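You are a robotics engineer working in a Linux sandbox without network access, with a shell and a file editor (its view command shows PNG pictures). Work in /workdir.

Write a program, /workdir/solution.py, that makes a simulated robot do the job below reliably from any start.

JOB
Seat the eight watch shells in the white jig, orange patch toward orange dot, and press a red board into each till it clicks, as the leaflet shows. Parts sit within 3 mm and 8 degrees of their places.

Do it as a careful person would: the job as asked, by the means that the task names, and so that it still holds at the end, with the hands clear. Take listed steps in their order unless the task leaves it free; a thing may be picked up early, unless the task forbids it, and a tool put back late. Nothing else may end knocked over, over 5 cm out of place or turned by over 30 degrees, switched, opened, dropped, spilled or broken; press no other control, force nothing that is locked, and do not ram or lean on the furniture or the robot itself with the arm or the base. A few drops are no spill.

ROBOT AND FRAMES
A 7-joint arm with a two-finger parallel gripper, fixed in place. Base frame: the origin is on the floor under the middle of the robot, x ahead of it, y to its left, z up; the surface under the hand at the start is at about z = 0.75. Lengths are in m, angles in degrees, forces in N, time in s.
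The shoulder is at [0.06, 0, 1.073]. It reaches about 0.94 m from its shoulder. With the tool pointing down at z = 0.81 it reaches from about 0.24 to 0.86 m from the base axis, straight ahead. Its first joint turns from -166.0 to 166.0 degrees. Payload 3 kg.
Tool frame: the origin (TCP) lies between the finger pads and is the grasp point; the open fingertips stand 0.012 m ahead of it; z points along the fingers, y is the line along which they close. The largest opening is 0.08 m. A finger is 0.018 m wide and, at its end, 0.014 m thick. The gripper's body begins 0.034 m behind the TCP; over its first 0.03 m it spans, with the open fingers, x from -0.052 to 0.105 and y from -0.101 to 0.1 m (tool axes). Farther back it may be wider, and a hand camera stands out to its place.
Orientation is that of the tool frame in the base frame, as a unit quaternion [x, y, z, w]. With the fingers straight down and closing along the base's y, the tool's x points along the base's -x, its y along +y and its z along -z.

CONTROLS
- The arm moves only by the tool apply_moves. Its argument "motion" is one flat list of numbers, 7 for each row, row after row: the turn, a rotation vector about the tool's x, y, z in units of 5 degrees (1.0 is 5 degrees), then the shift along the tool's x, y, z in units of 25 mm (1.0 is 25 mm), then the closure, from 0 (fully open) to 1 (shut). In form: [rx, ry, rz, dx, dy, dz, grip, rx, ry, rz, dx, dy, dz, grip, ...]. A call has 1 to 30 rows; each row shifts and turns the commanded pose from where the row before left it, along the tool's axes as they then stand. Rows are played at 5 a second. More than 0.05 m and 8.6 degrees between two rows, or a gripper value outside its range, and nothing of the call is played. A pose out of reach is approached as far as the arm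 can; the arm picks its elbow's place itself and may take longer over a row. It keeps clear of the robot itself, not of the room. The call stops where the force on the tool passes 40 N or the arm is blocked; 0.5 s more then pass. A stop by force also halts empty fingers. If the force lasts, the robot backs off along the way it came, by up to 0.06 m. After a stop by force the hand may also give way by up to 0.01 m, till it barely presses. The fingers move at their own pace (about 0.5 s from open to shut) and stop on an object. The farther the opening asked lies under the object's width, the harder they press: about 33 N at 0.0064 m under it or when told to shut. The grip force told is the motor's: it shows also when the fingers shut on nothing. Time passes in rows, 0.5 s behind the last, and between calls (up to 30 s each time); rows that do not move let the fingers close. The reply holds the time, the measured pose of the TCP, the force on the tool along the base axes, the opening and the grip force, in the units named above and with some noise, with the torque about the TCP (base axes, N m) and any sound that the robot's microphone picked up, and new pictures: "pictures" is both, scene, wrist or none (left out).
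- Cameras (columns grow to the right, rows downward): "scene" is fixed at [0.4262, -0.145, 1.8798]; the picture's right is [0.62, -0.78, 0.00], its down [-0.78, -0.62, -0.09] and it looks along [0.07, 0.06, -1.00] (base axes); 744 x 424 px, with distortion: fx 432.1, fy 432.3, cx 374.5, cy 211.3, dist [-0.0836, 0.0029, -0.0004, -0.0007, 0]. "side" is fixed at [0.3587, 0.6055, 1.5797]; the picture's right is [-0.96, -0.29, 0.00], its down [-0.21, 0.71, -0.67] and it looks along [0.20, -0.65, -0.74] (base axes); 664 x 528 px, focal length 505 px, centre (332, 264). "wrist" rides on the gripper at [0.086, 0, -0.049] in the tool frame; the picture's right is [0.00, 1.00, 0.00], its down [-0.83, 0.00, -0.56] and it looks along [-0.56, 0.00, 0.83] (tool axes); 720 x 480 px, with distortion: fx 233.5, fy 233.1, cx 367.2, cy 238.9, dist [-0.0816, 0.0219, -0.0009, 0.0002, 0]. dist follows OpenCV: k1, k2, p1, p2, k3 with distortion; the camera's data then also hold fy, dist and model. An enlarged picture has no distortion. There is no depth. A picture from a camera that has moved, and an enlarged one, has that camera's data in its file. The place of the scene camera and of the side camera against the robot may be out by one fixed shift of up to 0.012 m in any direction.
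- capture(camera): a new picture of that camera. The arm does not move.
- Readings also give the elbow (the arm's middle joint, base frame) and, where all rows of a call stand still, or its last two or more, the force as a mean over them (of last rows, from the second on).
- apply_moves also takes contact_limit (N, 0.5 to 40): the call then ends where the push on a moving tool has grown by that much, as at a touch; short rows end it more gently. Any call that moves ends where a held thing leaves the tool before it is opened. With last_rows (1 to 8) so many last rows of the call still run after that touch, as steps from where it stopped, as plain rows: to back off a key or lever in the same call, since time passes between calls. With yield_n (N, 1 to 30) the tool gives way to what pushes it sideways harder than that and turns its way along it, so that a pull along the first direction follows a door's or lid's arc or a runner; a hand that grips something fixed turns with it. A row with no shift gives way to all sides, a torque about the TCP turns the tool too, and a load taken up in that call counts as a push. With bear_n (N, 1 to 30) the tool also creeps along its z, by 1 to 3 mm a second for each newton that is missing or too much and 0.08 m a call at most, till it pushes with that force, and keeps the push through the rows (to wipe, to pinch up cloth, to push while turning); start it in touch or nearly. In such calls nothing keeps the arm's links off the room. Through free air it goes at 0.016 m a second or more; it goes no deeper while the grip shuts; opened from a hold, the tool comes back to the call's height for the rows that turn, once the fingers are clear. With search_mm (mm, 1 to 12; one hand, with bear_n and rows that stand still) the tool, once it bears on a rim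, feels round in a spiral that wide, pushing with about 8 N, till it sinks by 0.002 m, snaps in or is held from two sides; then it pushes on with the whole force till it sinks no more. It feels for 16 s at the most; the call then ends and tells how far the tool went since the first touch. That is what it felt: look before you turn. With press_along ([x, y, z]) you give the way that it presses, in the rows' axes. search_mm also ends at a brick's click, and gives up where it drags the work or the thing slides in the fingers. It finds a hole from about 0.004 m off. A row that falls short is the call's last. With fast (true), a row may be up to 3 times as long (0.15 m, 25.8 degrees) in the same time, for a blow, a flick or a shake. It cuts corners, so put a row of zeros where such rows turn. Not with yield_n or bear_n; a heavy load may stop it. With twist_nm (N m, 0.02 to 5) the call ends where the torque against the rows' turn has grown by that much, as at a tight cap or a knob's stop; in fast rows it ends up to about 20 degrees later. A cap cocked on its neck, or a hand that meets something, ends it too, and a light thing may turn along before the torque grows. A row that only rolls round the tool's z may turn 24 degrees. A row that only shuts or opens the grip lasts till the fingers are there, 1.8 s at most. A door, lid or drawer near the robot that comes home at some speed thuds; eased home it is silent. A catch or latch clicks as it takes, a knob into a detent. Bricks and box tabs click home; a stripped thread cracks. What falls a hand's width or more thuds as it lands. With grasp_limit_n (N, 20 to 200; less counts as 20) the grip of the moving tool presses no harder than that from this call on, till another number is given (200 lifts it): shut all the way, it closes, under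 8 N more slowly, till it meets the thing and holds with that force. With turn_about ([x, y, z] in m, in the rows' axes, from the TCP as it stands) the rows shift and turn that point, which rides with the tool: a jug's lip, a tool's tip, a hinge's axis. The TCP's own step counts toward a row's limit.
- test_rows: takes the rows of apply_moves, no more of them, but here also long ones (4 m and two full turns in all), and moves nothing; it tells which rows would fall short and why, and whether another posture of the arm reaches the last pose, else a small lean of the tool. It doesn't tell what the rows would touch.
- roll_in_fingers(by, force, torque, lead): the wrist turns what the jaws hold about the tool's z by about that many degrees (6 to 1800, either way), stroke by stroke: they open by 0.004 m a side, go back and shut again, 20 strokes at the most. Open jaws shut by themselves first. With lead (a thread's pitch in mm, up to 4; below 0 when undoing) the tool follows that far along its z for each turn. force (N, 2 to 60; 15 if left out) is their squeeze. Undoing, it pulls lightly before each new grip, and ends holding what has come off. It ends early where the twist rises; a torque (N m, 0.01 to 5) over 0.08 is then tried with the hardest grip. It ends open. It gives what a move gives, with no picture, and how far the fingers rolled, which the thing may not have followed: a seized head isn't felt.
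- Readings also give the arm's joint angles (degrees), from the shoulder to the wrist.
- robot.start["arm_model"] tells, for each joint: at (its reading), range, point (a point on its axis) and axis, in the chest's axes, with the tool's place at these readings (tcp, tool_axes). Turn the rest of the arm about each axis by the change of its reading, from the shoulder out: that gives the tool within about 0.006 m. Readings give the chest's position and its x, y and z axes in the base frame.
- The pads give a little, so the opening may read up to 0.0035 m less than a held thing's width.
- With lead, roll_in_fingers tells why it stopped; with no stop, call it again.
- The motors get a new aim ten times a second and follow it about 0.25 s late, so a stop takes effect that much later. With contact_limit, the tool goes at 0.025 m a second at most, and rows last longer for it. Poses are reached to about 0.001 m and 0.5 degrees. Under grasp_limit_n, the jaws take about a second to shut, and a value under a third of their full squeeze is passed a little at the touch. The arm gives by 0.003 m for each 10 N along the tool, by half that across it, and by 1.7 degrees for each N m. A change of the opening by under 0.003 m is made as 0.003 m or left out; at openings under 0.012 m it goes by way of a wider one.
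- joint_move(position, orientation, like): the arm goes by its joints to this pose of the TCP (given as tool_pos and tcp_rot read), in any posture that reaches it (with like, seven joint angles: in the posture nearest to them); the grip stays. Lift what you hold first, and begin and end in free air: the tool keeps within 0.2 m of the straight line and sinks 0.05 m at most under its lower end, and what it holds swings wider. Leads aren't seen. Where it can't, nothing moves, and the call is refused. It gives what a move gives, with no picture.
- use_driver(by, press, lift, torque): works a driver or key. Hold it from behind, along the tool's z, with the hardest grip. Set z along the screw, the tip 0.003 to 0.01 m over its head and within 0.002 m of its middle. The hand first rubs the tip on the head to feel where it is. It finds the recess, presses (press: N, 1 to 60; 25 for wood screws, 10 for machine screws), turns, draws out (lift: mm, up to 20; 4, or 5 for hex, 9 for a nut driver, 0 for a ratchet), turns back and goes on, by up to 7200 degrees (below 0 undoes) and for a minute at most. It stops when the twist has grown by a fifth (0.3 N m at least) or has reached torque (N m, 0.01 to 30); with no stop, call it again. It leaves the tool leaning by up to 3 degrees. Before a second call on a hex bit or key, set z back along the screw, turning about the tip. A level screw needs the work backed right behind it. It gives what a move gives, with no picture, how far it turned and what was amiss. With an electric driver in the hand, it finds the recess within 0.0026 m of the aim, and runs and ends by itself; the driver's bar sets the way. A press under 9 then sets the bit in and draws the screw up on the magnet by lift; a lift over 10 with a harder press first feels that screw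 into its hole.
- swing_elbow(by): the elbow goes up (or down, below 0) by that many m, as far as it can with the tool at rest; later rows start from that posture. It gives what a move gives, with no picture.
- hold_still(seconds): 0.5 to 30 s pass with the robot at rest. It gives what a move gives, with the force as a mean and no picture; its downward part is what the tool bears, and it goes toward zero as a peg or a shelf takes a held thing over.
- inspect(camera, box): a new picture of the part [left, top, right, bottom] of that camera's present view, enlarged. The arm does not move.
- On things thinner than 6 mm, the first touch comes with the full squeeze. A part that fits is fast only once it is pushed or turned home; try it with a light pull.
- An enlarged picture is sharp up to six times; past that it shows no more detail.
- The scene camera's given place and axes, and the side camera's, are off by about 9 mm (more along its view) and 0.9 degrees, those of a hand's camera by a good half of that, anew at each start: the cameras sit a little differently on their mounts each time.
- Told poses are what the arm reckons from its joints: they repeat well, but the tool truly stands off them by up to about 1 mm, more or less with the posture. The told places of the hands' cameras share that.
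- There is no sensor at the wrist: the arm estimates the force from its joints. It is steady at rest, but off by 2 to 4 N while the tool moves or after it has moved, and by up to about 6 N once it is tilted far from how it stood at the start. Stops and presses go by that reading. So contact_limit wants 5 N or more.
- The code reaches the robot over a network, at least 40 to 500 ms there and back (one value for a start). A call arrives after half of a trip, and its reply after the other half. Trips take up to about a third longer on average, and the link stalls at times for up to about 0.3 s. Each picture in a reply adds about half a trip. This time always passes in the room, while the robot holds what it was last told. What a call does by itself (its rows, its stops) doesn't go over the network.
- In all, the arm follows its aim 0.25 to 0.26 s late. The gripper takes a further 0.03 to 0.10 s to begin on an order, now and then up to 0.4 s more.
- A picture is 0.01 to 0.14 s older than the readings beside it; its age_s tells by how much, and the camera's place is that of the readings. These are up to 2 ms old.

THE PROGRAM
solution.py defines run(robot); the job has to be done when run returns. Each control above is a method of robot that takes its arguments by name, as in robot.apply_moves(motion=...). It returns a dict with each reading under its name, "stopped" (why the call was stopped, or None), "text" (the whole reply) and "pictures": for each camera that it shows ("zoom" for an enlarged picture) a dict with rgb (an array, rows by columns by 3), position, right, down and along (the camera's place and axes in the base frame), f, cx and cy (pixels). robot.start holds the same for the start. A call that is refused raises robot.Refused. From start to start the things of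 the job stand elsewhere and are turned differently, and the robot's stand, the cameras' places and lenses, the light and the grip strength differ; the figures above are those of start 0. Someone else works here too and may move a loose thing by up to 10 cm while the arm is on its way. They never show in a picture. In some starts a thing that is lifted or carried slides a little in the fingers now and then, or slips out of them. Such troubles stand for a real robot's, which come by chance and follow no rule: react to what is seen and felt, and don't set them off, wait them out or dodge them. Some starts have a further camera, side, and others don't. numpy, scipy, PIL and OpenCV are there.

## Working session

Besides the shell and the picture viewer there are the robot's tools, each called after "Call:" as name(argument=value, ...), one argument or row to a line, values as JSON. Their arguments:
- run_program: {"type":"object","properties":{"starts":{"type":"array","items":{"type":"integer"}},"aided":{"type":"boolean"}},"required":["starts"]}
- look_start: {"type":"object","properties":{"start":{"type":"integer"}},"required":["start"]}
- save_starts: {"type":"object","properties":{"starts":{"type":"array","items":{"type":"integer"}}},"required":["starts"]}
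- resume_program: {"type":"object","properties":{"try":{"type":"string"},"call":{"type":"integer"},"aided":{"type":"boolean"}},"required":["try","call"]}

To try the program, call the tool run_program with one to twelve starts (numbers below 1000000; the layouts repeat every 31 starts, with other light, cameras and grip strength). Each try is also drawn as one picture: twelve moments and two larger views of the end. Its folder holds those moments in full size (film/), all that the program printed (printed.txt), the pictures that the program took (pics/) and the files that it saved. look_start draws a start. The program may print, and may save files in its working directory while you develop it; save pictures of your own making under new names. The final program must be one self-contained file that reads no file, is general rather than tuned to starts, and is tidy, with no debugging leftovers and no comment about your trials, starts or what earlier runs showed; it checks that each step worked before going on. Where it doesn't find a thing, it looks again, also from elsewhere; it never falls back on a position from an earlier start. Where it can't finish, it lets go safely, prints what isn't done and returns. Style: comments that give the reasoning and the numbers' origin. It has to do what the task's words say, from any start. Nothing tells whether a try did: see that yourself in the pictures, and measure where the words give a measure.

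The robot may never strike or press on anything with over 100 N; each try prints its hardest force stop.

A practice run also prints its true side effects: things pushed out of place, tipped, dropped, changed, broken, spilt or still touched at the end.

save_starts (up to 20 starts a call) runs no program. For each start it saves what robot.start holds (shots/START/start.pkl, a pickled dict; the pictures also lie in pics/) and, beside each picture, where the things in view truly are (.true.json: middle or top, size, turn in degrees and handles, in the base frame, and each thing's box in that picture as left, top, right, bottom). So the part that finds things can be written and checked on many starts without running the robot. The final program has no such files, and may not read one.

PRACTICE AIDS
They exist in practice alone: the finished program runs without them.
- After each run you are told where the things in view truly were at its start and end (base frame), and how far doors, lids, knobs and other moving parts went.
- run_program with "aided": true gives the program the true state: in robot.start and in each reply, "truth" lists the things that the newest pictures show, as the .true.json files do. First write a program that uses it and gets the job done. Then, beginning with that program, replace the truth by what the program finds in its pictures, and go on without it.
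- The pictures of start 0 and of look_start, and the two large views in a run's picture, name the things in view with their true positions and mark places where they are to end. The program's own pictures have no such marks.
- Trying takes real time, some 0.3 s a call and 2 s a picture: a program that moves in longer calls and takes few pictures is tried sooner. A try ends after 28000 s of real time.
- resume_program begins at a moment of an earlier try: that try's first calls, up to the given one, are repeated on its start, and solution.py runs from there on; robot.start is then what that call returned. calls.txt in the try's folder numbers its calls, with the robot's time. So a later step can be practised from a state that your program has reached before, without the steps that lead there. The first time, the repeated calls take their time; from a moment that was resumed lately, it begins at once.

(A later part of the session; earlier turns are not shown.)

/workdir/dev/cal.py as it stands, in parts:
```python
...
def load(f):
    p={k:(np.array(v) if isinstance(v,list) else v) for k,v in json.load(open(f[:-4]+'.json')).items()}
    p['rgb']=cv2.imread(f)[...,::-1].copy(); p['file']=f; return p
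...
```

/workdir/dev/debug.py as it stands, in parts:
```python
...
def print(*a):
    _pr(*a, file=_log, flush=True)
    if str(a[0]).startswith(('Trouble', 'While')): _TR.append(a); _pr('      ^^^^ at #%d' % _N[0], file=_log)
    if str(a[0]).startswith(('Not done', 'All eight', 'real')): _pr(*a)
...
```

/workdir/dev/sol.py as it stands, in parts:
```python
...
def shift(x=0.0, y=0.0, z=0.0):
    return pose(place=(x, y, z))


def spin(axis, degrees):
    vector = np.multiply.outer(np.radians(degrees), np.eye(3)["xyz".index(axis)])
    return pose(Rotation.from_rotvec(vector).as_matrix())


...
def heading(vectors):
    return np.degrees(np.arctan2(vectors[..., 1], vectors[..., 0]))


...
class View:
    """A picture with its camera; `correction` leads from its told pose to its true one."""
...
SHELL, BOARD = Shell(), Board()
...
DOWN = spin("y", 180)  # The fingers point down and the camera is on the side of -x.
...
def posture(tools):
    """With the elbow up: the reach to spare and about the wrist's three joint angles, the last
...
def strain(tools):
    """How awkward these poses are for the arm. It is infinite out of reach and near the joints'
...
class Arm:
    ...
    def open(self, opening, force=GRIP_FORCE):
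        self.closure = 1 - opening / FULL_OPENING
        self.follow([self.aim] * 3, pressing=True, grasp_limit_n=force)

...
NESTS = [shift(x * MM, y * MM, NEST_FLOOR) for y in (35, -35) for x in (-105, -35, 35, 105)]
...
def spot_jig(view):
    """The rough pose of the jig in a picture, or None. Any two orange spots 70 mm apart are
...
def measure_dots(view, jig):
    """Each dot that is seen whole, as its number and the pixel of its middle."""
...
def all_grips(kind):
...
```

Call:
run_program(
  starts=[30,317,16,22],
)

```text
start 30: the program ran to its end; ended at 2057 s after 1095 calls; force stops 0; side effects: none; picture: runs/040_start30/film.png
truly, at the start (base frame, m): bare watch shell middle [0.456, 0.691, 0.759], turned -89.0 degrees; bare watch shell middle [0.447, 0.617, 0.759], turned -96.0 degrees; bare watch shell middle [0.512, 0.684, 0.759], turned 72.0 degrees; bare watch shell middle [0.503, 0.611, 0.759], turned -99.0 degrees; bare watch shell middle [0.567, 0.678, 0.759], turned -108.0 degrees; bare watch shell middle [0.558, 0.604, 0.759], turned 87.0 degrees; bare watch shell middle [0.623, 0.671, 0.759], turned -98.0 degrees; bare watch shell middle [0.614, 0.598, 0.759], turned -87.0 degrees; red watch board middle [0.771, 0.279, 0.761], turned 83.0 degrees; red watch board middle [0.461, 0.17, 0.761], turned -11.0 degrees; red watch board middle [0.441, 0.093, 0.761], turned -67.0 degrees; red watch board middle [0.694, -0.065, 0.769], turned 56.0 degrees; red watch board middle [0.667, 0.193, 0.771], turned -158.0 degrees; red watch board middle [0.528, -0.043, 0.77], turned -146.0 degrees; red watch board middle [0.556, 0.175, 0.761], turned 131.0 degrees; red watch board middle [0.825, -0.059, 0.761], turned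 -151.0 degrees
truly, at the end (base frame, m): bare watch shell middle [0.645, 0.388, 0.771], turned -90.0 degrees; bare watch shell middle [0.645, 0.249, 0.771], turned -90.0 degrees; bare watch shell middle [0.575, 0.387, 0.771], turned -90.0 degrees; bare watch shell middle [0.646, 0.459, 0.771], turned -90.0 degrees; bare watch shell middle [0.575, 0.319, 0.771], turned -90.0 degrees; bare watch shell middle [0.645, 0.318, 0.771], turned -90.0 degrees; bare watch shell middle [0.575, 0.248, 0.771], turned -90.0 degrees; bare watch shell middle [0.575, 0.458, 0.771], turned -90.0 degrees; red watch board middle [0.568, 0.451, 0.781], turned -90.0 degrees; red watch board middle [0.638, 0.451, 0.781], turned -90.0 degrees; red watch board middle [0.638, 0.311, 0.781], turned -90.0 degrees; red watch board middle [0.568, 0.38, 0.781], turned -89.0 degrees; red watch board middle [0.638, 0.241, 0.781], turned -90.0 degrees; red watch board middle [0.568, 0.311, 0.781], turned -90.0 degrees; red watch board middle [0.478, 0.326, 0.761], turned 0.0 degrees; red watch board middle [0.638, 0.381, 0.781], turned -91.0 degrees
Not done: board in nest 8
real 1258 cpu 56 troubles 32

start 317: the program ran to its end; ended at 1535 s after 1033 calls; force stops 0; side effects: none; picture: runs/040_start317/film.png
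truly, at the start (base frame, m): bare watch shell middle [0.484, 0.579, 0.759], turned -97.0 degrees; bare watch shell middle [0.465, 0.507, 0.759], turned -104.0 degrees; bare watch shell middle [0.538, 0.564, 0.759], turned 65.0 degrees; bare watch shell middle [0.519, 0.493, 0.759], turned -107.0 degrees; bare watch shell middle [0.592, 0.55, 0.759], turned -116.0 degrees; bare watch shell middle [0.574, 0.479, 0.759], turned 79.0 degrees; bare watch shell middle [0.647, 0.536, 0.759], turned -106.0 degrees; bare watch shell middle [0.628, 0.464, 0.759], turned -95.0 degrees; red watch board middle [0.492, -0.028, 0.761], turned -43.0 degrees; red watch board middle [0.822, -0.214, 0.761], turned 91.0 degrees; red watch board middle [0.827, -0.125, 0.761], turned -100.0 degrees; red watch board middle [0.759, 0.07, 0.761], turned 68.0 degrees; red watch board middle [0.514, -0.221, 0.768], turned -39.0 degrees; red watch board middle [0.742, -0.079, 0.762], turned -109.0 degrees; red watch board middle [0.718, 0.176, 0.761], turned 61.0 degrees; red watch board middle [0.635, -0.119, 0.765], turned -173.0 degrees
truly, at the end (base frame, m): bare watch shell middle [0.646, 0.118, 0.771], turned -90.0 degrees; bare watch shell middle [0.576, 0.048, 0.771], turned -90.0 degrees; bare watch shell middle [0.645, 0.188, 0.771], turned -90.0 degrees; bare watch shell middle [0.576, 0.118, 0.771], turned -90.0 degrees; bare watch shell middle [0.645, 0.258, 0.771], turned -90.0 degrees; bare watch shell middle [0.575, 0.187, 0.771], turned -90.0 degrees; bare watch shell middle [0.647, 0.536, 0.759], turned -106.0 degrees; bare watch shell middle [0.646, 0.048, 0.771], turned -90.0 degrees; red watch board middle [0.638, 0.18, 0.781], turned -91.0 degrees; red watch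 board middle [0.568, 0.111, 0.781], turned -90.0 degrees; red watch board middle [0.827, -0.125, 0.761], turned -100.0 degrees; red watch board middle [0.568, 0.041, 0.781], turned -90.0 degrees; red watch board middle [0.637, 0.25, 0.781], turned -90.0 degrees; red watch board middle [0.638, 0.111, 0.781], turned -90.0 degrees; red watch board middle [0.568, 0.18, 0.781], turned -90.0 degrees; red watch board middle [0.638, 0.041, 0.781], turned -90.0 degrees
Not done: shell in nest 5, board in nest 5
real 999 cpu 54 troubles 6

start 16: the program ran to its end; ended at 1200 s after 640 calls; force stops 0; side effects: none; picture: runs/040_start16/film.png
truly, at the start (base frame, m): bare watch shell middle [0.43, 0.501, 0.759], turned -59.0 degrees; bare watch shell middle [0.46, 0.433, 0.759], turned -66.0 degrees; bare watch shell middle [0.481, 0.524, 0.759], turned 103.0 degrees; bare watch shell middle [0.511, 0.456, 0.759], turned -68.0 degrees; bare watch shell middle [0.532, 0.546, 0.759], turned -77.0 degrees; bare watch shell middle [0.562, 0.479, 0.759], turned 117.0 degrees; bare watch shell middle [0.584, 0.569, 0.759], turned -68.0 degrees; bare watch shell middle [0.614, 0.501, 0.759], turned -57.0 degrees; red watch board middle [0.697, -0.045, 0.761], turned 16.0 degrees; red watch board middle [0.712, 0.056, 0.761], turned 150.0 degrees; red watch board middle [0.54, -0.216, 0.769], turned 114.0 degrees; red watch board middle [0.735, -0.202, 0.761], turned 151.0 degrees; red watch board middle [0.825, -0.264, 0.761], turned -92.0 degrees; red watch board middle [0.591, -0.293, 0.766], turned -117.0 degrees; red watch board middle [0.771, -0.33, 0.761], turned 104.0 degrees; red watch board middle [0.469, -0.167, 0.773], turned -7.0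 degrees
truly, at the end (base frame, m): bare watch shell middle [0.646, 0.048, 0.771], turned -90.0 degrees; bare watch shell middle [0.575, 0.188, 0.771], turned -90.0 degrees; bare watch shell middle [0.644, 0.188, 0.771], turned -90.0 degrees; bare watch shell middle [0.575, 0.258, 0.771], turned -90.0 degrees; bare watch shell middle [0.645, 0.259, 0.771], turned -90.0 degrees; bare watch shell middle [0.575, 0.118, 0.771], turned -90.0 degrees; bare watch shell middle [0.574, 0.048, 0.771], turned -90.0 degrees; bare watch shell middle [0.645, 0.117, 0.771], turned -90.0 degrees; red watch board middle [0.567, 0.181, 0.781], turned -90.0 degrees; red watch board middle [0.637, 0.181, 0.781], turned -90.0 degrees; red watch board middle [0.568, 0.111, 0.781], turned -90.0 degrees; red watch board middle [0.638, 0.041, 0.781], turned -90.0 degrees; red watch board middle [0.567, 0.04, 0.781], turned -90.0 degrees; red watch board middle [0.638, 0.11, 0.781], turned -89.0 degrees; red watch board middle [0.567, 0.251, 0.781], turned -90.0 degrees; red watch board middle [0.637, 0.251, 0.781], turned -91.0 degrees
All eight shells are seated, and each board has clicked home.
real 780 cpu 29 troubles 1

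start 22: the program ran to its end; ended at 871 s after 518 calls; force stops 0; side effects: none; picture: runs/040_start22/film.png
truly, at the start (base frame, m): bare watch shell middle [0.508, 0.517, 0.759], turned -97.0 degrees; bare watch shell middle [0.49, 0.445, 0.759], turned -104.0 degrees; bare watch shell middle [0.562, 0.503, 0.759], turned 65.0 degrees; bare watch shell middle [0.545, 0.431, 0.759], turned -106.0 degrees; bare watch shell middle [0.617, 0.49, 0.759], turned -115.0 degrees; bare watch shell middle [0.599, 0.418, 0.759], turned 80.0 degrees; bare watch shell middle [0.671, 0.476, 0.759], turned -105.0 degrees; bare watch shell middle [0.653, 0.404, 0.759], turned -94.0 degrees; red watch board middle [0.779, -0.153, 0.767], turned 74.0 degrees; red watch board middle [0.523, -0.163, 0.765], turned 176.0 degrees; red watch board middle [0.613, -0.314, 0.761], turned -152.0 degrees; red watch board middle [0.445, 0.017, 0.761], turned -75.0 degrees; red watch board middle [0.787, -0.327, 0.761], turned 61.0 degrees; red watch board middle [0.49, -0.304, 0.761], turned 81.0 degrees; red watch board middle [0.622, -0.03, 0.763], turned 12.0 degrees; red watch board middle [0.496, -0.053, 0.761], turned -175.0 degrees
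truly, at the end (base frame, m): bare watch shell middle [0.575, 0.188, 0.771], turned -90.0 degrees; bare watch shell middle [0.576, 0.048, 0.771], turned -90.0 degrees; bare watch shell middle [0.576, 0.118, 0.771], turned -90.0 degrees; bare watch shell middle [0.645, 0.188, 0.771], turned -90.0 degrees; bare watch shell middle [0.646, 0.258, 0.771], turned -90.0 degrees; bare watch shell middle [0.645, 0.048, 0.771], turned -90.0 degrees; bare watch shell middle [0.575, 0.258, 0.771], turned -90.0 degrees; bare watch shell middle [0.646, 0.118, 0.771], turned -90.0 degrees; red watch board middle [0.568, 0.18, 0.781], turned -90.0 degrees; red watch board middle [0.638, 0.04, 0.781], turned -90.0 degrees; red watch board middle [0.638, 0.11, 0.781], turned -90.0 degrees; red watch board middle [0.638, 0.251, 0.781], turned -91.0 degrees; red watch board middle [0.637, 0.181, 0.781], turned -90.0 degrees; red watch board middle [0.568, 0.041, 0.781], turned -90.0 degrees; red watch board middle [0.568, 0.251, 0.781], turned -90.0 degrees; red watch board middle [0.568, 0.111, 0.781], turned -91.0 degrees
All eight shells are seated, and each board has clicked home.
real 582 cpu 22 troubles 0
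```

```bash
cd /workdir && for s in 30 317 16; do echo "=== $s"; grep -E "^@@|Trouble|While|\^\^\^" runs/040_start$s/log.txt | cut -c1-1000 | head -16; done
```

```text
=== 30
@@   50.9 #22 REACH goal [ 510.2  653.5 1122.2] yaw -0.0 tilt 0.0 [ -0.031   0.     82.147 100.459] "time_s: 50.9\ntool_pos: [0.4806, 0.6335, 1.1212]\ntcp_rot: [-0.019, 1.0, 0.0, -0.001]\nft_force: [-0.9, -1.7, 0.4]\nmoment: [0.29, -0.18, -0.02]\ngripper_width: 0.08\ngripper_force: 0.0\njoint angles: [54.7, 55.1, 5.9, 25.9, -4.8, 99.1, 55.2]\nelbow: [0.23, 0.2551, 1.186]\nout of reach, approached as far as the arm can: row 20 (row 20: the arm is stretched; short by 0.015 m and 1.0 degrees)\njoints allow a turn about the tool's z of: [60.0, -270.0]\nchest position: [0.0, 0.0002, 1.0728]\nchest axes: [[1.0, 0.0, 0.0], [0.0, 1.0, 0.0], [0.0, 0.0, 1.0]]"
Trouble: the way leads out of reach.
      ^^^^ at #22
@@   51.9 #23 REACH goal [ 480.6  633.5 1151.2] yaw 2.2 tilt 0.1 [-0.011  0.016 79.051 99.232] "time_s: 51.9\ntool_pos: [0.4802, 0.6329, 1.1243]\ntcp_rot: [-0.019, 1.0, 0.001, -0.001]\nft_force: [-0.4, 0.3, 0.1]\nmoment: [0.01, -0.18, -0.14]\ngripper_width: 0.08\ngripper_force: 0.0\njoint angles: [54.7, 54.5, 5.8, 26.6, -4.6, 98.9, 55.2]\nelbow: [0.229, 0.254, 1.19]\nout of reach, approached as far as the arm can: row 1 (row 1: the arm is stretched; short by 0.007 m and 0.0 degrees)\njoints allow a turn about the tool's z of: [60.0, -270.0]\nchest position: [0.0, 0.0002, 1.0728]\nchest axes: [[1.0, 0.0, 0.0], [0.0, 1.0, 0.0], [0.0, 0.0, 1.0]]"
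While freeing the hand: the way leads out of reach.
      ^^^^ at #23
Trouble: the shell is no longer where it was.
      ^^^^ at #153
@@  313.5 #159 REACH goal [ 550.2  703.5 1122.2] yaw -0.0 tilt 0.0 [ -0.092   0.     83.687 100.152] "time_s: 313.5\ntool_pos: [0.4665, 0.6419, 1.1227]\ntcp_rot: [-0.05, 0.999, -0.001, 0.0]\nft_force: [-0.4, -0.5, 1.3]\nmoment: [0.19, 0.04, 0.23]\ngripper_width: 0.0796\ngripper_force: 0.1\njoint angles: [58.5, 54.5, -2.8, 26.8, 2.2, 98.9, 51.5]\nelbow: [0.2229, 0.2579, 1.19]\nout of reach, approached as far as the arm can: row 16 (row 16: the arm is stretched; short by 0.017 m and 1.0 degrees)\njoints allow a turn about the tool's z of: [70.0, -260.0]\nchest position: [-0.0001, 0.0001, 1.0731]\nchest axes: [[1.0, 0.0, 0.0], [0.0, 1.0, 0.0], [0.0, 0.0, 1.0]]"
Trouble: the way leads out of reach.
      ^^^^ at #159
@@  314.5 #160 REACH goal [ 466.5  641.9 1152.7] yaw 5.7 tilt 0.1 [-0.011  0.011 78.895 96.931] "time_s: 314.5\ntool_pos: [0.4661, 0.6413, 1.1241]\ntcp_rot: [-0.05, 0.999, -0.001, 0.0]\nft_force: [-0.4, -1.4, 0.4]\nmoment: [0.21, 0.09, 0.28]\ngripper_width: 0.0796\ngripper_force: 0.1\njoint angles: [58.3, 52.4, -1.9, 30.2, 1.4, 97.4, 51.6]\nelbow: [0.2201, 0.254, 1.1999]\nout of reach, approached as far as the arm can: row 1 (row 1: the arm is stretched; short by 0.008 m and 0.0 degrees)\njoints allow a turn about the tool's z of: [70.0, -260.0]\nchest position: [0.0, 0.0002, 1.0731]\nchest axes: [[1.0, 0.0, -0.0001], [0.0, 1.0, -0.0001], [0.0001, 0.0001, 1.0]]"
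While freeing the hand: the way leads out of reach.
      ^^^^ at #160
@@  325.5 #164 REACH goal [ 510.2  653.5 1122.2] yaw -0.0 tilt 0.0 [ -0.031   0.     82.147 100.459] "time_s: 325.5\ntool_pos: [0.4811, 0.633, 1.122]\ntcp_rot: [-0.017, 1.0, 0.001, 0.0]\nft_force: [-2.1, -1.4, 1.4]\nmoment: [0.16, -0.36, 0.06]\ngripper_width: 0.0796\ngripper_force: 0.1\njoint angles: [56.5, 52.9, -0.4, 29.8, 0.4, 97.2, 54.3]\nelbow: [0.2269, 0.251, 1.1981]\nout of reach, approached as far as the arm can: row 20 (row 20: the arm is stretched; short by 0.016 m and 1.0 degrees)\njoints allow a turn about the tool's z of: [60.0, -270.0]\nchest position: [-0.0001, 0.0001, 1.0731]\nchest axes: [[1.0, 0.0, 0.0], [0.0, 1.0, 0.0], [0.0, 0.0, 1.0]]"
Trouble: the way leads out of reach.
=== 317
@@  340.1 NOFIT nest 4 axis 89.8 tilt 180.0 cam 90.0 strain inf [  0.224   0.017  26.74  161.681] worst point [  9.  -35.5  12. ] in jig [-113.7  -71.     6.3] deep -6.3
@@  367.0 NOFIT nest 4 axis 89.6 tilt 179.5 cam 90.2 strain inf [  0.222   0.025  27.51  161.541] worst point [ 9.  35.5 12. ] in jig [-114.3   -0.     5.9] deep -5.9
@@  389.2 NOFIT nest 4 axis 89.6 tilt 179.5 cam 90.3 strain inf [  0.225   0.724  26.313 162.436] worst point [  9.  -35.5  12. ] in jig [-113.9  -71.     5.5] deep -5.5
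Trouble: the shell can't be held as it has to go in.
      ^^^^ at #275
@@  473.3 NOFIT nest 4 axis 90.0 tilt 179.7 cam 90.3 strain inf [  0.224   0.437  26.988 161.97 ] worst point [ 9.  35.5 12. ] in jig [-113.9    0.1    5.8] deep -5.8
@@  496.1 NOFIT nest 4 axis 89.7 tilt 179.5 cam 90.4 strain inf [  0.225   0.774  26.641 162.342] worst point [  9.  -35.5  12. ] in jig [-113.   -70.6    6.2] deep -6.2
@@  519.2 NOFIT nest 4 axis 89.8 tilt 179.8 cam 89.8 strain inf [  0.225   0.223  26.576 161.256] worst point [ -9.  -35.5  12. ] in jig [-95.3 -70.9   6.9] deep -6.9
Trouble: the shell can't be held as it has to go in.
      ^^^^ at #360
@@  607.7 NOFIT nest 4 axis 89.8 tilt 179.9 cam 90.0 strain inf [  0.223   0.035  26.938 161.542] worst point [ 9.  35.5 12. ] in jig [-113.8    0.4    5.5] deep -5.5
@@  630.2 NOFIT nest 4 axis 89.7 tilt 179.7 cam 90.1 strain inf [  0.225   0.447  26.49  161.991] worst point [  9.  -35.5  12. ] in jig [-113.7  -70.9    6.4] deep -6.4
@@  659.5 NOFIT nest 4 axis 90.0 tilt 179.9 cam 90.0 strain inf [  0.224   0.092  26.81  161.524] worst point [  9.  -35.5  12. ] in jig [-113.5  -70.7    7. ] deep -7.0
Trouble: the shell doesn't go in as it is held.
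      ^^^^ at #446
@@  744.5 NOFIT nest 4 axis 89.8 tilt 179.8 cam 89.9 strain inf [  0.224   0.259  26.967 161.044] worst point [-9.  35.5 12. ] in jig [-96.2   0.3   6.2] deep -6.2
=== 16
@@  757.6 NOFIT nest 4 axis 89.2 tilt 160.8 cam 78.1 strain inf [   0.278   28.003    3.892 -146.162] worst point [-9.  -9.7 12. ] in jig [-87.9 -43.7  22.5] deep -8.9
@@  995.2 NOFIT nest 7 axis 89.3 tilt 157.2 cam 107.3 strain 20.701980822278614 [ 0.316 40.196  1.298 -1.784] worst point [ 9.   9.7 12. ] in jig [122.2 -41.1  22.9] deep -9.5
@@ 1032.9 NOFIT nest 7 axis 89.2 tilt 161.2 cam 101.4 strain 11.50316184372241 [ 0.3   38.288 10.497 -1.16 ] worst point [ 9.   9.7 12. ] in jig [122.5 -42.6  22.7] deep -9.2
@@ 1063.1 NOFIT nest 7 axis 89.4 tilt 161.4 cam 101.3 strain 11.458430207735105 [ 0.3   37.854 10.542 -0.636] worst point [ 9.   9.7 12. ] in jig [122.4 -42.2  22.4] deep -8.9
Trouble: the board can't be held as it has to go in.
      ^^^^ at #579
```

```bash
cd /workdir && grep -E "NOFIT|Trouble" runs/040_start30/log.txt | cut -c1-200; echo; awk '$1>960 && $1<1130' runs/040_start16/log.txt | cut -c1-220 | head -70
```

```text
Trouble: the way leads out of reach.
Trouble: the shell is no longer where it was.
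Trouble: the way leads out of reach.
Trouble: the way leads out of reach.
@@  463.8 NOFIT nest 2 axis 0.0 tilt 174.0 cam 84.0 strain 0.0 [ 0.116  2.247 46.202 70.302] worst point [-9.  38.4 12. ] in jig [-3.  43.6  6.3] deep -6.3
@@  574.3 NOFIT nest 4 axis 89.6 tilt 143.6 cam 53.6 strain 13.765990344064603 [  0.152  55.568  11.404 118.165] worst point [-9.  35.4 12. ] in jig [-100.9    0.     7. ] deep -7.0
@@  604.4 NOFIT nest 4 axis 89.8 tilt 179.8 cam 89.9 strain inf [  0.113   0.078  40.265 176.894] worst point [ -9.  -35.6  12. ] in jig [-95.6 -70.7   5.9] deep -5.9
@@  632.0 NOFIT nest 4 axis 89.7 tilt 179.6 cam 90.3 strain inf [  0.111   0.122  41.26  176.635] worst point [ 9.  35.6 12. ] in jig [-113.5    0.2    6.9] deep -6.9
Trouble: the shell can't be held as it has to go in.
Trouble: the way leads out of reach.
Trouble: the way leads out of reach.
@@  822.9 NOFIT nest 5 axis 89.7 tilt 168.0 cam 102.0 strain inf [   0.129    7.545   47.012 -176.451] worst point [  9.  -35.4  12. ] in jig [-42.6 -70.7   6.4] deep -6.4
@@  857.9 NOFIT nest 5 axis 89.8 tilt 179.7 cam 89.9 strain inf [  0.155   0.304  34.928 171.639] worst point [-9.  35.6 12. ] in jig [-26.1   0.6   6.3] deep -6.3
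@@  897.5 NOFIT nest 5 axis 89.9 tilt 179.9 cam 90.1 strain inf [  0.156   0.082  34.962 172.089] worst point [ 9.  35.6 12. ] in jig [-43.8   0.3   7.4] deep -7.4
Trouble: the shell can't be held as it has to go in.
Trouble: the way leads out of reach.
Trouble: the way leads out of reach.
@@ 1125.2 NOFIT nest 7 axis 89.9 tilt 138.1 cam 48.1 strain 12.530294057475292 [ 0.23  63.068 14.89  87.303] worst point [ -9.  -35.4  12. ] in jig [108.7 -70.6   6.2] deep -6.2
@@ 1157.5 NOFIT nest 7 axis 90.0 tilt 179.8 cam 90.2 strain inf [  0.228   0.292  26.45  161.157] worst point [  9.  -35.4  12. ] in jig [ 96.4 -70.9   6.7] deep -6.7
@@ 1184.4 NOFIT nest 7 axis 89.7 tilt 179.6 cam 90.3 strain inf [  0.227   0.211  26.94  161.115] worst point [ 9.  35.6 12. ] in jig [95.8  0.5  6.2] deep -6.2
Trouble: the shell can't be held as it has to go in.
Trouble: the way leads out of reach.
Trouble: the way leads out of reach.
@@ 1314.5 NOFIT nest 7 axis 89.7 tilt 179.6 cam 90.3 strain inf [  0.229   0.648  26.122 161.64 ] worst point [  9.  -35.6  12. ] in jig [ 96.1 -70.7   5.8] deep -5.8
@@ 1688.9 NOFIT nest 6 axis 89.7 tilt 149.5 cam 63.6 strain 0.0 [ 0.129  8.399 64.505 45.31 ] worst point [-9.  7. 12.] in jig [ 54.2 -32.9  21.6] deep -8.2
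@@ 1778.9 NOFIT nest 7 axis 89.8 tilt 160.5 cam 76.9 strain inf [   0.285   26.459    1.989 -144.974] worst point [-9.  -9.8 12. ] in jig [122.4 -43.4  22.5] deep -9.1
@@ 1811.6 NOFIT nest 7 axis 89.3 tilt 156.7 cam 72.4 strain inf [   0.296   24.37    -5.806 -141.646] worst point [-9.  -9.8 12. ] in jig [122.  -41.2  22.2] deep -8.8
@@ 1840.7 NOFIT nest 7 axis 89.6 tilt 156.8 cam 72.2 strain inf [   0.297   23.622   -6.033 -140.842] worst point [-9.  -9.8 12. ] in jig [121.9 -41.8  22. ] deep -8.6
Trouble: the board can't be held as it has to go in.
Trouble: the way leads out of reach.
Trouble: the way leads out of reach.
@@ 1928.0 NOFIT nest 7 axis 89.6 tilt 157.2 cam 72.7 strain inf [   0.296   23.731   -5.303 -140.89 ] worst point [-9.  -9.8 12. ] in jig [121.9 -42.1  21.9] deep -8.5
@@ 1956.8 NOFIT nest 7 axis 89.7 tilt 157.2 cam 72.6 strain inf [   0.296   23.399   -5.337 -140.6  ] worst point [-9. -7. 12.] in jig [124.5 -41.5  21.2] deep -7.8
@@ 1985.9 NOFIT nest 7 axis 89.8 tilt 157.3 cam 72.5 strain inf [   0.297   22.935   -5.357 -140.332] worst point [-9.  -9.6 12. ] in jig [122.1 -42.3  23.1] deep -9.7
Trouble: the board can't be held as it has to go in.
Trouble: the way leads out of reach.
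Trouble: the way leads out of reach.

 962.8 #516    look_again board: [574.5 118.3 771.1] yaw -90.2 tilt 0.3 share 0.82 | vs guess [ 0.3 -0.3 -0.1] yaw -0.1 tilt 0.2
 972.6 #523    follow stopped=None heard=snap F [-6.2, 0.5, 19.4] at [0.5748, 0.1184, 0.7846] j [16.8, 27.5, -3.3, 130.2, 3.4, 22.4, 10.6]
 975.0 #524 fill > ======== board 7
 984.0 #528    look_again board: [ 832.9 -256.6  750. ] yaw -92.3 tilt 0.1 share 0.80 | vs guess [ 0.1  0.8 -0.6] yaw -0.0 tilt 0.5
 989.3 #530    feel left [-0.4 -0.2  0.6] F [0.3, 0.7, 0.3] 
 993.7 #532    feel left [-0.5 -0.1  0.3] F [-1.2, 3.4, 0.9] 
 995.2 #533    pick held [28.3 -0.7 24.9] yaw 91.5 tilt 22.7 w 2.8 joints [-27.0, 68.9, 6.4, 50.8, 18.6, 52.3, -37.0]
 995.2 #534    look_again board: [ 830.8 -255.2  783.7] yaw -92.8 tilt 0.4 share 0.65 | vs guess [-1.  -0.6 -0.8] yaw -0.6 tilt 0.5
 995.2 #534 set_aside > ASIDE
1004.6 #537    look_again board: [689.7 373.2 779.9] yaw -44.9 tilt 0.4 share 0.65 | vs guess [-0.2  0.3 -0.1] yaw 0.2 tilt 0.3
1010.3 #539    feel left [-0.2 -0.2  0.4] F [-0.5, -0.4, 1.7] 
1015.7 #543    look_again board: [689.6 373.8 750.1] yaw -44.5 tilt 0.1 share 0.81 | vs guess [-0.5  0.9 -0.1] yaw 0.4 tilt 0.3
1015.7 #543    set_aside [689.6 373.8 750.1] yaw -44.5 tilt 0.1
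1020.1 #546    look_again board: [689.3 373.7 749.9] yaw -44.5 tilt 0.1 share 0.84 | vs guess [-0.1 -0.3 -0.3] yaw 0.0 tilt 0.1
1026.8 #549    feel left [-0.1  0.3  0.1] F [-1.2, 2.3, 3.0] 
1031.4 #551    feel left [0.3 0.1 0.3] F [-0.9, 2.6, 1.5] 
1032.9 #552    pick held [28.3 -0.4 24.4] yaw 93.1 tilt 18.4 w 2.8 joints [12.4, 52.9, 17.2, 82.0, 6.6, 42.6, -32.5]
1032.9 #553    look_again board: [688.2 374.3 784. ] yaw -44.7 tilt 0.8 share 0.72 | vs guess [-0.9 -0.3 -0.6] yaw -0.4 tilt 0.8
1032.9 #553 set_aside > ASIDE
1035.7 #555    look_again board: [689.4 373.6 780.5] yaw -44.5 tilt 0.4 share 0.71 | vs guess [-0.1 -0.   0.2] yaw 0.1 tilt 0.1
1041.1 #557    feel left [ 0.5 -0.2  0.6] F [-0.4, 2.6, 1.5] 
1046.5 #561    look_again board: [690.2 373.3 749.9] yaw -44.6 tilt 0.2 share 0.87 | vs guess [-0.2  0.4 -0.6] yaw 0.5 tilt 0.3
1046.5 #561    set_aside [690.2 373.3 749.9] yaw -44.6 tilt 0.2
1050.8 #564    look_again board: [690.3 373.2 750.3] yaw -44.7 tilt 0.1 share 0.85 | vs guess [0.2 0.  0.4] yaw -0.1 tilt 0.1
1057.4 #567    feel left [-0.1  0.1 -0.2] F [-1.5, 2.2, 0.9] 
1061.6 #569    feel left [0.3 0.1 0. ] F [0.0, 3.5, -1.1] 
1063.1 #570    pick held [28.3 -0.4 24.4] yaw 93.1 tilt 18.4 w 2.8 joints [12.3, 53.2, 17.3, 81.6, 6.2, 42.7, -32.2]
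1063.1 #571    look_again board: [690.  373.8 783.4] yaw -44.8 tilt 0.7 share 0.70 | vs guess [-0.9 -0.6 -0.3] yaw -0.4 tilt 0.6
1063.1 #571 set_aside > ASIDE
1065.8 #573    look_again board: [690.  372.4 779.9] yaw -44.8 tilt 0.4 share 0.70 | vs guess [0.4 0.1 0.1] yaw 0.0 tilt 0.1
1071.2 #575    feel left [-0.   0.1  0.5] F [-1.3, 2.7, 0.4] 
1076.6 #579    look_again board: [689.2 373.9 749.7] yaw -44.5 tilt 0.2 share 0.87 | vs guess [-0.7  0.2 -0.6] yaw 0.2 tilt 0.2
1076.6 #579    set_aside [689.2 373.9 749.7] yaw -44.5 tilt 0.2
1078.9 #580 fill > ======== board 7
1110.9 #592    look_at board near [0.688 0.371 0.756]: [689.3 373.5 749.8] yaw -44.5 tilt 0.2 share 0.88
1110.9 #592    survey SURVEY blue ['[520.3 496.  749.9] yaw 25.3 tilt 0.0', '[ 570.4 -197.9  749.9] yaw 179.7 tilt 0.0'] leaflet [[0.807, 0.354, 0.75], [0.791, -0.076, 0.75]] parts Counter({'shell': 8, 'board': 8})
1120.9 #596    look_again board: [689.1 373.7 750. ] yaw -44.4 tilt 0.3 share 0.87 | vs guess [-0.2 -0.   0.2] yaw 0.1 tilt 0.1
1126.2 #598    feel left [ 0.2  0.  -1. ] F [-0.6, 1.9, 1.3] 
```

```bash
cd /workdir && head -30 runs/040_start317/log.txt | cut -c1-200; cat dev/t6.py; ls shots | tr '\n' ' '; ls runs/039_start317/pics | head -60 | tr '\n' ' '
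```

```text
   3.5 #3    spot_jig [601.2 155.  762. ] yaw -90.6 tilt 0.0
  32.7 #17    calibrate corr [-0.2  -0.18 -0.53] [ 0.52  4.58 -9.51] jig [610.6 152.4 762. ] yaw -89.9 tilt 0.0
      5 dots mean [ 0.01 -0.02] sd [0.05 0.05]
      6 dots mean [ 0.05 -0.11] sd [0.05 0.08]
      6 dots mean [0.03 0.12] sd [0.03 0.07]
      4 dots mean [-0.    0.03] sd [0.04 0.08]
      5 dots mean [-0.11 -0.03] sd [0.03 0.07]
      8 dots mean [0.01 0.03] sd [0.05 0.04]
      4 dots mean [0.01 0.02] sd [0.04 0.05]
  32.7 #17 fill > ======== shell 0
  56.5 #28    look_at board near [ 0.517 -0.214  0.756]: [ 514.5 -212.2  757. ] yaw -39.3 tilt 8.8 share 0.86
  60.9 #31    look_at board near [ 0.639 -0.13   0.756]: [ 643.3 -126.8  754.6] yaw -173.5 tilt 0.3 share 0.80
  63.9 #33    look_at board near [ 0.749 -0.081  0.756]: [752.4 -75.7 751.9] yaw -109.0 tilt 3.2 share 0.87
  66.7 #35    look_at board near [ 0.831 -0.125  0.756]: [ 836.  -119.9  750.9] yaw -99.8 tilt 0.3 share 0.85
  69.4 #37    look_at board near [ 0.807 -0.219  0.756]: [ 813.8 -222.8  751.3] yaw 90.9 tilt 0.8 share 0.80
  73.8 #39    look_at board near [0.747 0.071 0.756]: [749.7  65.4 750.4] yaw 68.6 tilt 0.3 share 0.81
  76.8 #41    look_at board near [0.705 0.175 0.756]: [708.9 172.6 750. ] yaw 61.2 tilt 0.5 share 0.80
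  82.0 #44    look_at board near [ 0.495 -0.022  0.756]: [492.3 -17.3 750.2] yaw -43.2 tilt 0.2 share 0.83
  89.2 #47    look_at shell near [0.63  0.464 0.756]: [628.8 464.  754.7] yaw -95.0 tilt 0.6 share 0.97
  91.7 #49    look_at shell near [0.576 0.476 0.756]: [574.8 478.4 754.2] yaw 79.1 tilt 0.7 share 0.99
  94.2 #51    look_at shell near [0.522 0.492 0.756]: [520.4 492.7 754.8] yaw -106.8 tilt 0.4 share 0.97
  96.6 #53    look_at shell near [0.466 0.506 0.756]: [466.2 507.1 754.8] yaw -104.2 tilt 0.2 share 0.98
  99.1 #55    look_at shell near [0.486 0.578 0.756]: [485.2 578.7 754.4] yaw -97.3 tilt 0.4 share 0.99
 101.6 #57    look_at shell near [0.54  0.562 0.756]: [539.2 564.3 754.8] yaw 64.8 tilt 0.5 share 0.97
 104.1 #59    look_at shell near [0.594 0.548 0.756]: [593.4 550.4 754.8] yaw -115.4 tilt 0.5 share 0.97
 106.2 #61    look_at shell near [0.65  0.538 0.756]: [647.4 536.  755.1] yaw -106.1 tilt 0.3 share 0.97
 106.2 #61    survey SURVEY blue ['[555.3 513.8 750. ] yaw 167.1 tilt 0.0', '[ 638.4 -196.4  750. ] yaw 179.2 tilt 0.0'] leaflet [[0.809, 0.354, 0.75], [0.809, -0.076, 0.75]] parts Counter({'board': 8
 113.1 #64    look_again shell: [593.1 550.  754.4] yaw -115.4 tilt 0.2 share 0.96 | vs guess [ 0.5 -0.1 -0.4] yaw 0.0 tilt 0.3
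 117.2 #66    feel left [ 0.1  0.3 -0.8] F [-2.1, 0.5, -1.5] 
 120.3 #68    feel left [ 0.3  0.1 -0.6] F [-1.6, 0.8, -1.0] 
_wo = ways_out
def ways_out(L):
    r = _wo(L)
    if r: print('@@', _t(), 'WEDGED', _p(L), 'n', (L[:2,2]*57).round(1), [[(f.round().tolist(), t.round().tolist(), round(l*1000)) for f, t, l in w] for w in r[:2]])
    return r
_ea = Arm.ease
def _ease(s, f, t, l):
    a, n = s.tool, _N[0]; _ea(s, f, t, l); R = _J[0].jig[:3, :3]
    print('@@', _t(), 'ease', (f @ R).round(), (t @ R).round(), 'calls', _N[0] - n, 'went', ((s.tool - a)[:3, 3] @ R / MM).round(1), 'turn %.0f' % apart(a, s.tool)[1], 'w %.1f' % (s.opening / MM), 'grip', s.reading['gripper_force'])
Arm.ease = _ease
_wrap(Job, 'slide', lambda r, s, b: '@@ SLID %s -> %s' % (_p(b.pose), _p(r.pose)))
0 1 10 105 11 12 13 136 14 15 167 198 2 229 3 33 39 4 43 5 6 7 74 8 9 000_scene.json 000_scene.png 000_side.json 000_side.png 000_wrist.json 000_wrist.png 001_scene.json 001_scene.png 003_wrist.json 003_wrist.png 006_wrist.json 006_wrist.png 008_wrist.json 008_wrist.png 011_wrist.json 011_wrist.png 013_wrist.json 013_wrist.png 016_wrist.json 016_wrist.png 018_wrist.json 018_wrist.png 021_wrist.json 021_wrist.png 023_scene.json 023_scene.png 025_wrist.json 025_wrist.png 028_wrist.json 028_wrist.png 030_wrist.json 030_wrist.png 033_wrist.json 033_wrist.png 035_wrist.json 035_wrist.png 038_wrist.json 038_wrist.png 040_wrist.json 040_wrist.png 043_wrist.json 043_wrist.png 045_scene.json 045_scene.png 047_wrist.json 047_wrist.png 050_wrist.json 050_wrist.png 052_wrist.json 052_wrist.png 055_wrist.json 055_wrist.png 057_wrist.json 057_wrist.png 060_wrist.json 060_wrist.png 062_wrist.json 062_wrist.png 065_wrist.json 065_wrist.png 
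```

```bash
cd /workdir && cat dev/base.py | head -40; cat > dev/c317.py <<'EOF'
import sys, json, glob
sys.path.insert(0, 'dev')
from sol import *
from PIL import Image
np.set_printoptions(suppress=True, linewidth=200)
def pic(f):
    d = json.load(open(f[:-4] + '.json')); d = d.get('camera', d) if 'position' not in d else d
    d['rgb'] = np.array(Image.open(f).convert('RGB')); return d
if __name__ == '__main__':
    fs = sorted(glob.glob('runs/039_start317/pics/0[0-6]*_wrist.png'))[1:25]
    for k in range(3):
        g = fs[8*k:8*k+8]
        jig = spot_jig(View(pic(g[0]))); print(g[0], jig[:3,3].round(4), heading(jig[:3,0]))
        views = [View(pic(f)) for f in g[1:]]
        print([len(measure_dots(v, jig)) for v in views])
EOF
python3 dev/c317.py
python3 - <<'EOF'
import json,glob
for s in (7,1,2,3,5,12,43,74):
    f=sorted(glob.glob(f'/workdir/shots/{s}/pics/*scene*.true.json'))[0]
    d=json.load(open(f)); t=d if isinstance(d,list) else d.get('things',d)
    print(s, [x.get('middle') for x in t][:2])
EOF
```

```text
import numpy as np, cv2, pickle
from scipy.spatial.transform import Rotation as Rot

def down_rot(yaw):
    # tool z down; tool x points along -(cos yaw, sin yaw)
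    return Rot.from_euler('z', yaw, degrees=True).as_matrix() @ np.diag([-1.0, 1.0, -1.0])

class Arm:
    def __init__(s, robot):
        s.r = robot; s.last = robot.start; s.grip = 0.0
    @property
    def p(s): return np.array(s.last['tool_pos'], float)
    @property
    def R(s): return Rot.from_quat(s.last['tcp_rot']).as_matrix()
    def rows(s, p, R, step=0.045, turn=8.0, grip=None, p0=None, R0=None):
        if grip is not None: s.grip = grip
        p0 = s.p if p0 is None else p0; R0 = s.R if R0 is None else R0
        rv = Rot.from_matrix(R0.T @ R).as_rotvec()
        n = int(max(1, np.ceil(np.linalg.norm(p - p0) / step), np.ceil(np.degrees(np.linalg.norm(rv)) / turn)))
        out = []
        for i in range(n):
            Ri = R0 @ Rot.from_rotvec(rv * i / n).as_matrix()
            out.append([*(np.degrees(rv) / n / 5), *(Ri.T @ (p - p0) / n / 0.025), s.grip])
        return out
    def play(s, rows, **k):
        for i in range(0, len(rows), 30):
            s.last = s.r.apply_moves(motion=[float(v) for r in rows[i:i+30] for v in r], **k)
            if s.last['stopped']: print('STOP', s.last['stopped']); break
        return s.last
    def go(s, p, R, step=0.045, grip=None, **k):
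        p = np.array(p, float)
        r = s.play(s.rows(p, R, step, grip=grip), **k)
        print('go', p.round(4), 'err', ((s.p - p) * 1000).round(1), np.degrees(Rot.from_matrix(R.T @ s.R).as_rotvec()).round(2), 't', r['time_s'], r['joint angles'])
        return r

def project(pic, P):
    P = np.atleast_2d(P) - pic['position']
    x = P @ pic['right'] / (P @ pic['along']); y = P @ pic['down'] / (P @ pic['along'])
    if 'dist' in pic and pic['dist'] is not None:
        k1, k2, p1, p2, k3 = pic['dist']; r2 = x*x + y*y; g = 1 + k1*r2 + k2*r2**2 + k3*r2**3
runs/039_start317/pics/003_wrist.png [0.6013 0.1545 0.762 ] -90.37951346413158
[1, 0, 1, 1, 2, 4, 1]
runs/039_start317/pics/025_wrist.png [0.6009 0.1549 0.762 ] -90.35492194634035
[3, 1, 3, 1, 1, 2, 1]
runs/039_start317/pics/047_wrist.png [0.6006 0.155  0.762 ] -90.45663135143343
[1, 2, 2, 1, 2, 3, 2]
7 [None, None]
1 [None, None]
2 [None, None]
3 [None, None]
5 [None, None]
12 [None, None]
43 [None, None]
74 [None, None]
```

```bash
cd /workdir && cat > dev/cp.py <<'EOF'
import sys
sys.path.insert(0, 'dev')
from sol import *
np.set_printoptions(suppress=True, linewidth=200)
print({k.name: len(all_grips(k)) for k in (SHELL, BOARD)})
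for x in (0.55, 0.61, 0.66, 0.70):
  for y in (-0.4, -0.3, -0.15, 0, 0.15, 0.353, 0.45):
    jig = shift(x, y, 0.762) @ spin('z', -90)
    T = np.array([jig @ shift(z=h) @ spin("z", yaw) @ DOWN @ spin("y", p) @ spin("x", r) for yaw, p, r, h in ((90, 0, 18, 0.11), (90, 0, -18, 0.11), (180, 25, 0, 0.13),(170, 0, 0, 0.13), (90, 0, 0, 0.11), (10, 25, 0, 0.13),(0, 0, 0, 0.07))])
    home = jig @ shift(0, -0.1, 0.3) @ spin("z", 90) @ DOWN
    press = np.array([jig @ n @ shift(z=0.02) @ spin('z', 90) @ DOWN for n in NESTS])
    print(x, y, 'twist', posture(T)[3].round(), 'strain', strain(T).round(), 'home', strain(home).round(), 'press', strain(press).max().round())
EOF
python3 dev/cp.py; head -12 runs/040_start30/log.txt | cut -c1-200; head -20 runs/040_start30/readings.txt | cut -c1-220
```

```text
{'shell': 1200, 'board': 1131}
0.55 -0.4 twist [ 32.  -6. -47. -74.   6.  75.  96.] strain [0. 0. 0. 0. 0. 0. 0.] home 0.0 press 0.0
0.55 -0.3 twist [ 44.  -3. -36. -66.  14.  78. 104.] strain [0. 0. 0. 0. 0. 0. 0.] home 0.0 press 3.0
0.55 -0.15 twist [ 60.   5. -21. -52.  28.  85. 118.] strain [0. 0. 0. 0. 0. 0. 0.] home 0.0 press 6.0
0.55 0 twist [ 74.  16. -10. -35.  45.  94. 135.] strain [0. 0. 0. 0. 0. 0. 0.] home 0.0 press 7.0
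0.55 0.15 twist [ 85.  30.  -1. -18.  62. 105. 152.] strain [ 0.  0.  0.  0.  0.  0. 24.] home 0.0 press 6.0
0.55 0.353 twist [ 95.  52.   7.   1.  81. 124. 171.] strain [ 0.  0.  0.  0.  0.  0. inf] home 0.0 press 1.0
0.55 0.45 twist [ 98.  64.   9.   8.  88. 134. 178.] strain [ 0.  0.  0.  0.  0.  0. inf] home 0.0 press 0.0
0.61 -0.4 twist [ 32.  -2. -49. -71.   9.  79.  99.] strain [0. 0. 0. 0. 0. 0. 0.] home 0.0 press 0.0
0.61 -0.3 twist [ 43.   1. -38. -64.  16.  82. 106.] strain [0. 0. 0. 0. 0. 0. 0.] home 0.0 press 0.0
0.61 -0.15 twist [ 58.   9. -24. -50.  30.  88. 120.] strain [0. 0. 0. 0. 0. 0. 0.] home 0.0 press 1.0
0.61 0 twist [ 71.  19. -13. -35.  45.  97. 135.] strain [0. 0. 0. 0. 0. 0. 0.] home 0.0 press 1.0
0.61 0.15 twist [ 81.  32.  -5. -20.  60. 108. 150.] strain [ 0.  0.  0.  0.  0.  0. 21.] home 0.0 press 1.0
0.61 0.353 twist [ 91.  53.   3.  -2.  78. 126. 168.] strain [ 0.  0.  0.  0.  0.  0. inf] home 0.0 press 0.0
0.61 0.45 twist [ 93.  64.   4.   4.  84. 136. 174.] strain [ 0.  0.  0.  0.  0.  0. inf] home 0.0 press inf
0.66 -0.4 twist [ 31.   2. -50. -69.  11.  84. 101.] strain [ 0.  0.  0.  0.  0. 11.  0.] home 0.0 press inf
0.66 -0.3 twist [ 41.   5. -40. -62.  18.  86. 108.] strain [0. 0. 0. 0. 0. 0. 0.] home 0.0 press 0.0
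0.66 -0.15 twist [ 56.  12. -27. -49.  31.  91. 121.] strain [0. 0. 0. 0. 0. 0. 0.] home 0.0 press 0.0
0.66 0 twist [ 68.  22. -16. -35.  45. 100. 135.] strain [0. 0. 0. 0. 0. 0. 0.] home 0.0 press 0.0
0.66 0.15 twist [ 78.  34.  -8. -21.  59. 110. 149.] strain [ 0.  0.  0.  0.  0.  0. 18.] home 0.0 press 0.0
0.66 0.353 twist [ 87.  54.  -1.  -5.  75. 127. 165.] strain [ 0.  0.  0.  0.  0.  0. inf] home 0.0 press 8.0
0.66 0.45 twist [ 89.  64.  -3.   2.  82. 137. 172.] strain [15.  0. inf  0.  0.  0. inf] home 0.0 press inf
0.7 -0.4 twist [ 30.   5. -52. -67.  13.  88. 103.] strain [ 0. 15.  0.  0.  0. inf  0.] home 0.0 press inf
0.7 -0.3 twist [ 40.   8. -42. -60.  20.  89. 110.] strain [0. 0. 0. 0. 0. 0. 0.] home 0.0 press 14.0
0.7 -0.15 twist [ 54.  15. -29. -48.  32.  94. 122.] strain [0. 0. 0. 0. 0. 0. 0.] home 0.0 press 0.0
0.7 0 twist [ 66.  24. -19. -35.  45. 102. 135.] strain [0. 0. 0. 0. 0. 0. 0.] home 0.0 press 0.0
0.7 0.15 twist [ 75.  36. -11. -22.  58. 112. 148.] strain [ 0.  0.  0.  0.  0.  0. 16.] home 0.0 press 0.0
0.7 0.353 twist [ 84.  55.  -5.  -6.  74. 129. 164.] strain [ 0.  0.  0.  0.  0.  0. inf] home 0.0 press inf
0.7 0.45 twist [ 85.  65.  -4.   0.  80. 139. 170.] strain [inf  0. inf  1.  0.  0. inf] home 0.0 press inf
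   4.7 #3    spot_jig [612.5 352.1 762. ] yaw -89.2 tilt 0.0
  38.6 #18    calibrate corr [-0.58  0.45  0.34] [ 1.99 -3.15 -5.01] jig [610.1 353.5 762.2] yaw -90.0 tilt 0.0
      6 dots mean [-0.07  0.05] sd [0.06 0.07]
      6 dots mean [-0.05 -0.07] sd [0.06 0.05]
      6 dots mean [-0.03  0.08] sd [0.09 0.04]
      4 dots mean [-0.01  0.03] sd [0.06 0.04]
      6 dots mean [ 0.01 -0.15] sd [0.05 0.03]
      8 dots mean [ 0.06 -0.01] sd [0.05 0.04]
      6 dots mean [0.04 0.07] sd [0.06 0.05]
  38.6 #18 fill > ======== shell 0
@@   50.9 #22 REACH goal [ 510.2  653.5 1122.2] yaw -0.0 tilt 0.0 [ -0.031   0.     82.147 100.459] "time_s: 50.9\ntool_pos: [0.4806, 0.6335, 1.1212]\ntcp_rot: [-0.019, 1.0, 0.0, -0.001]\nft_force: [-
Trouble: the way leads out of reach.
1 capture 0 None None None None None None None
2 apply_moves 13 [0.4188, 0.3903, 0.9902] [-0.403, 0.915, 0.002, -0.002] [-1.4, -0.9, 0.6] 0.08 0.1 [34.9, 2.8, 12.5, 127.9, -0.4, 49.5, 0.2] None
3 capture 0 None None None None None None None
4 apply_moves 15 [0.6132, 0.3514, 0.8732] [-0.006, 0.988, -0.156, 0.002] [-1.1, -1.7, 0.1] 0.08 0.2 [37.3, 37.7, -1.6, 92.4, -15.7, 61.4, 44.2] None
5 apply_moves 2 [0.6126, 0.3523, 0.8723] [-0.007, 0.988, -0.157, 0.002] [-1.9, -1.4, 1.0] 0.08 0.1 [37.3, 37.8, -1.5, 92.3, -15.7, 61.4, 44.2] None
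6 capture 0 None None None None None None None
7 apply_moves 12 [0.6122, 0.3515, 0.8724] [-0.006, 0.988, 0.156, -0.002] [-1.3, -0.7, 0.4] 0.08 0.2 [14.7, 31.2, 16.7, 110.3, 13.9, 31.9, 16.4] None
8 capture 0 None None None None None None None
9 apply_moves 29 [0.6122, 0.3522, 0.8923] [0.694, -0.687, 0.154, 0.15] [-1.4, -0.9, -0.4] 0.08 0.0 [27.5, 39.8, 13.1, 86.7, -29.2, 73.1, -38.5] None
10 capture 0 None None None None None None None
11 apply_moves 11 [0.6121, 0.3519, 0.8921] [-0.649, 0.76, 0.0, 0.0] [-1.3, -1.8, 0.3] 0.08 0.1 [14.9, 32.1, 19.6, 102.8, -14.0, 47.5, -39.8] None
12 capture 0 None None None None None None None
13 apply_moves 19 [0.6123, 0.3522, 0.8731] [-0.007, 1.0, -0.001, 0.002] [-1.0, -0.8, 2.6] 0.08 0.1 [28.1, 32.4, 4.9, 103.2, -4.0, 44.5, 34.3] None
14 capture 0 None None None None None None None
15 apply_moves 19 [0.6121, 0.3519, 0.8926] [0.622, 0.752, 0.137, -0.169] [-0.7, -2.0, 0.3] 0.08 0.1 [23.2, 29.1, 6.1, 108.0, 33.5, 40.4, 82.2] None
16 capture 0 None None None None None None None
17 apply_moves 12 [0.6129, 0.3522, 0.8321] [0.705, 0.71, -0.001, -0.001] [-0.3, -1.0, 0.7] 0.08 0.0 [44.3, 37.6, -12.8, 102.4, 11.9, 41.5, 114.6] None
18 capture 0 None None None None None None None
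19 apply_moves 3 [0.6129, 0.3521, 0.8321] [0.705, 0.71, -0.001, -0.001] [-0.3, -0.9, 0.8] 0.08 0.0 [44.3, 37.6, -12.8, 102.4, 11.9, 41.5, 114.6] None
20 apply_moves 19 [0.5091, 0.3534, 1.1217] [0.0, 1.0, 0.0, 0.002] [-1.7, -0.6, 0.1] 0.08 0.0 [40.6, 2.2, -2.4, 108.3, 0.0, 69.4, 38.2] None
```

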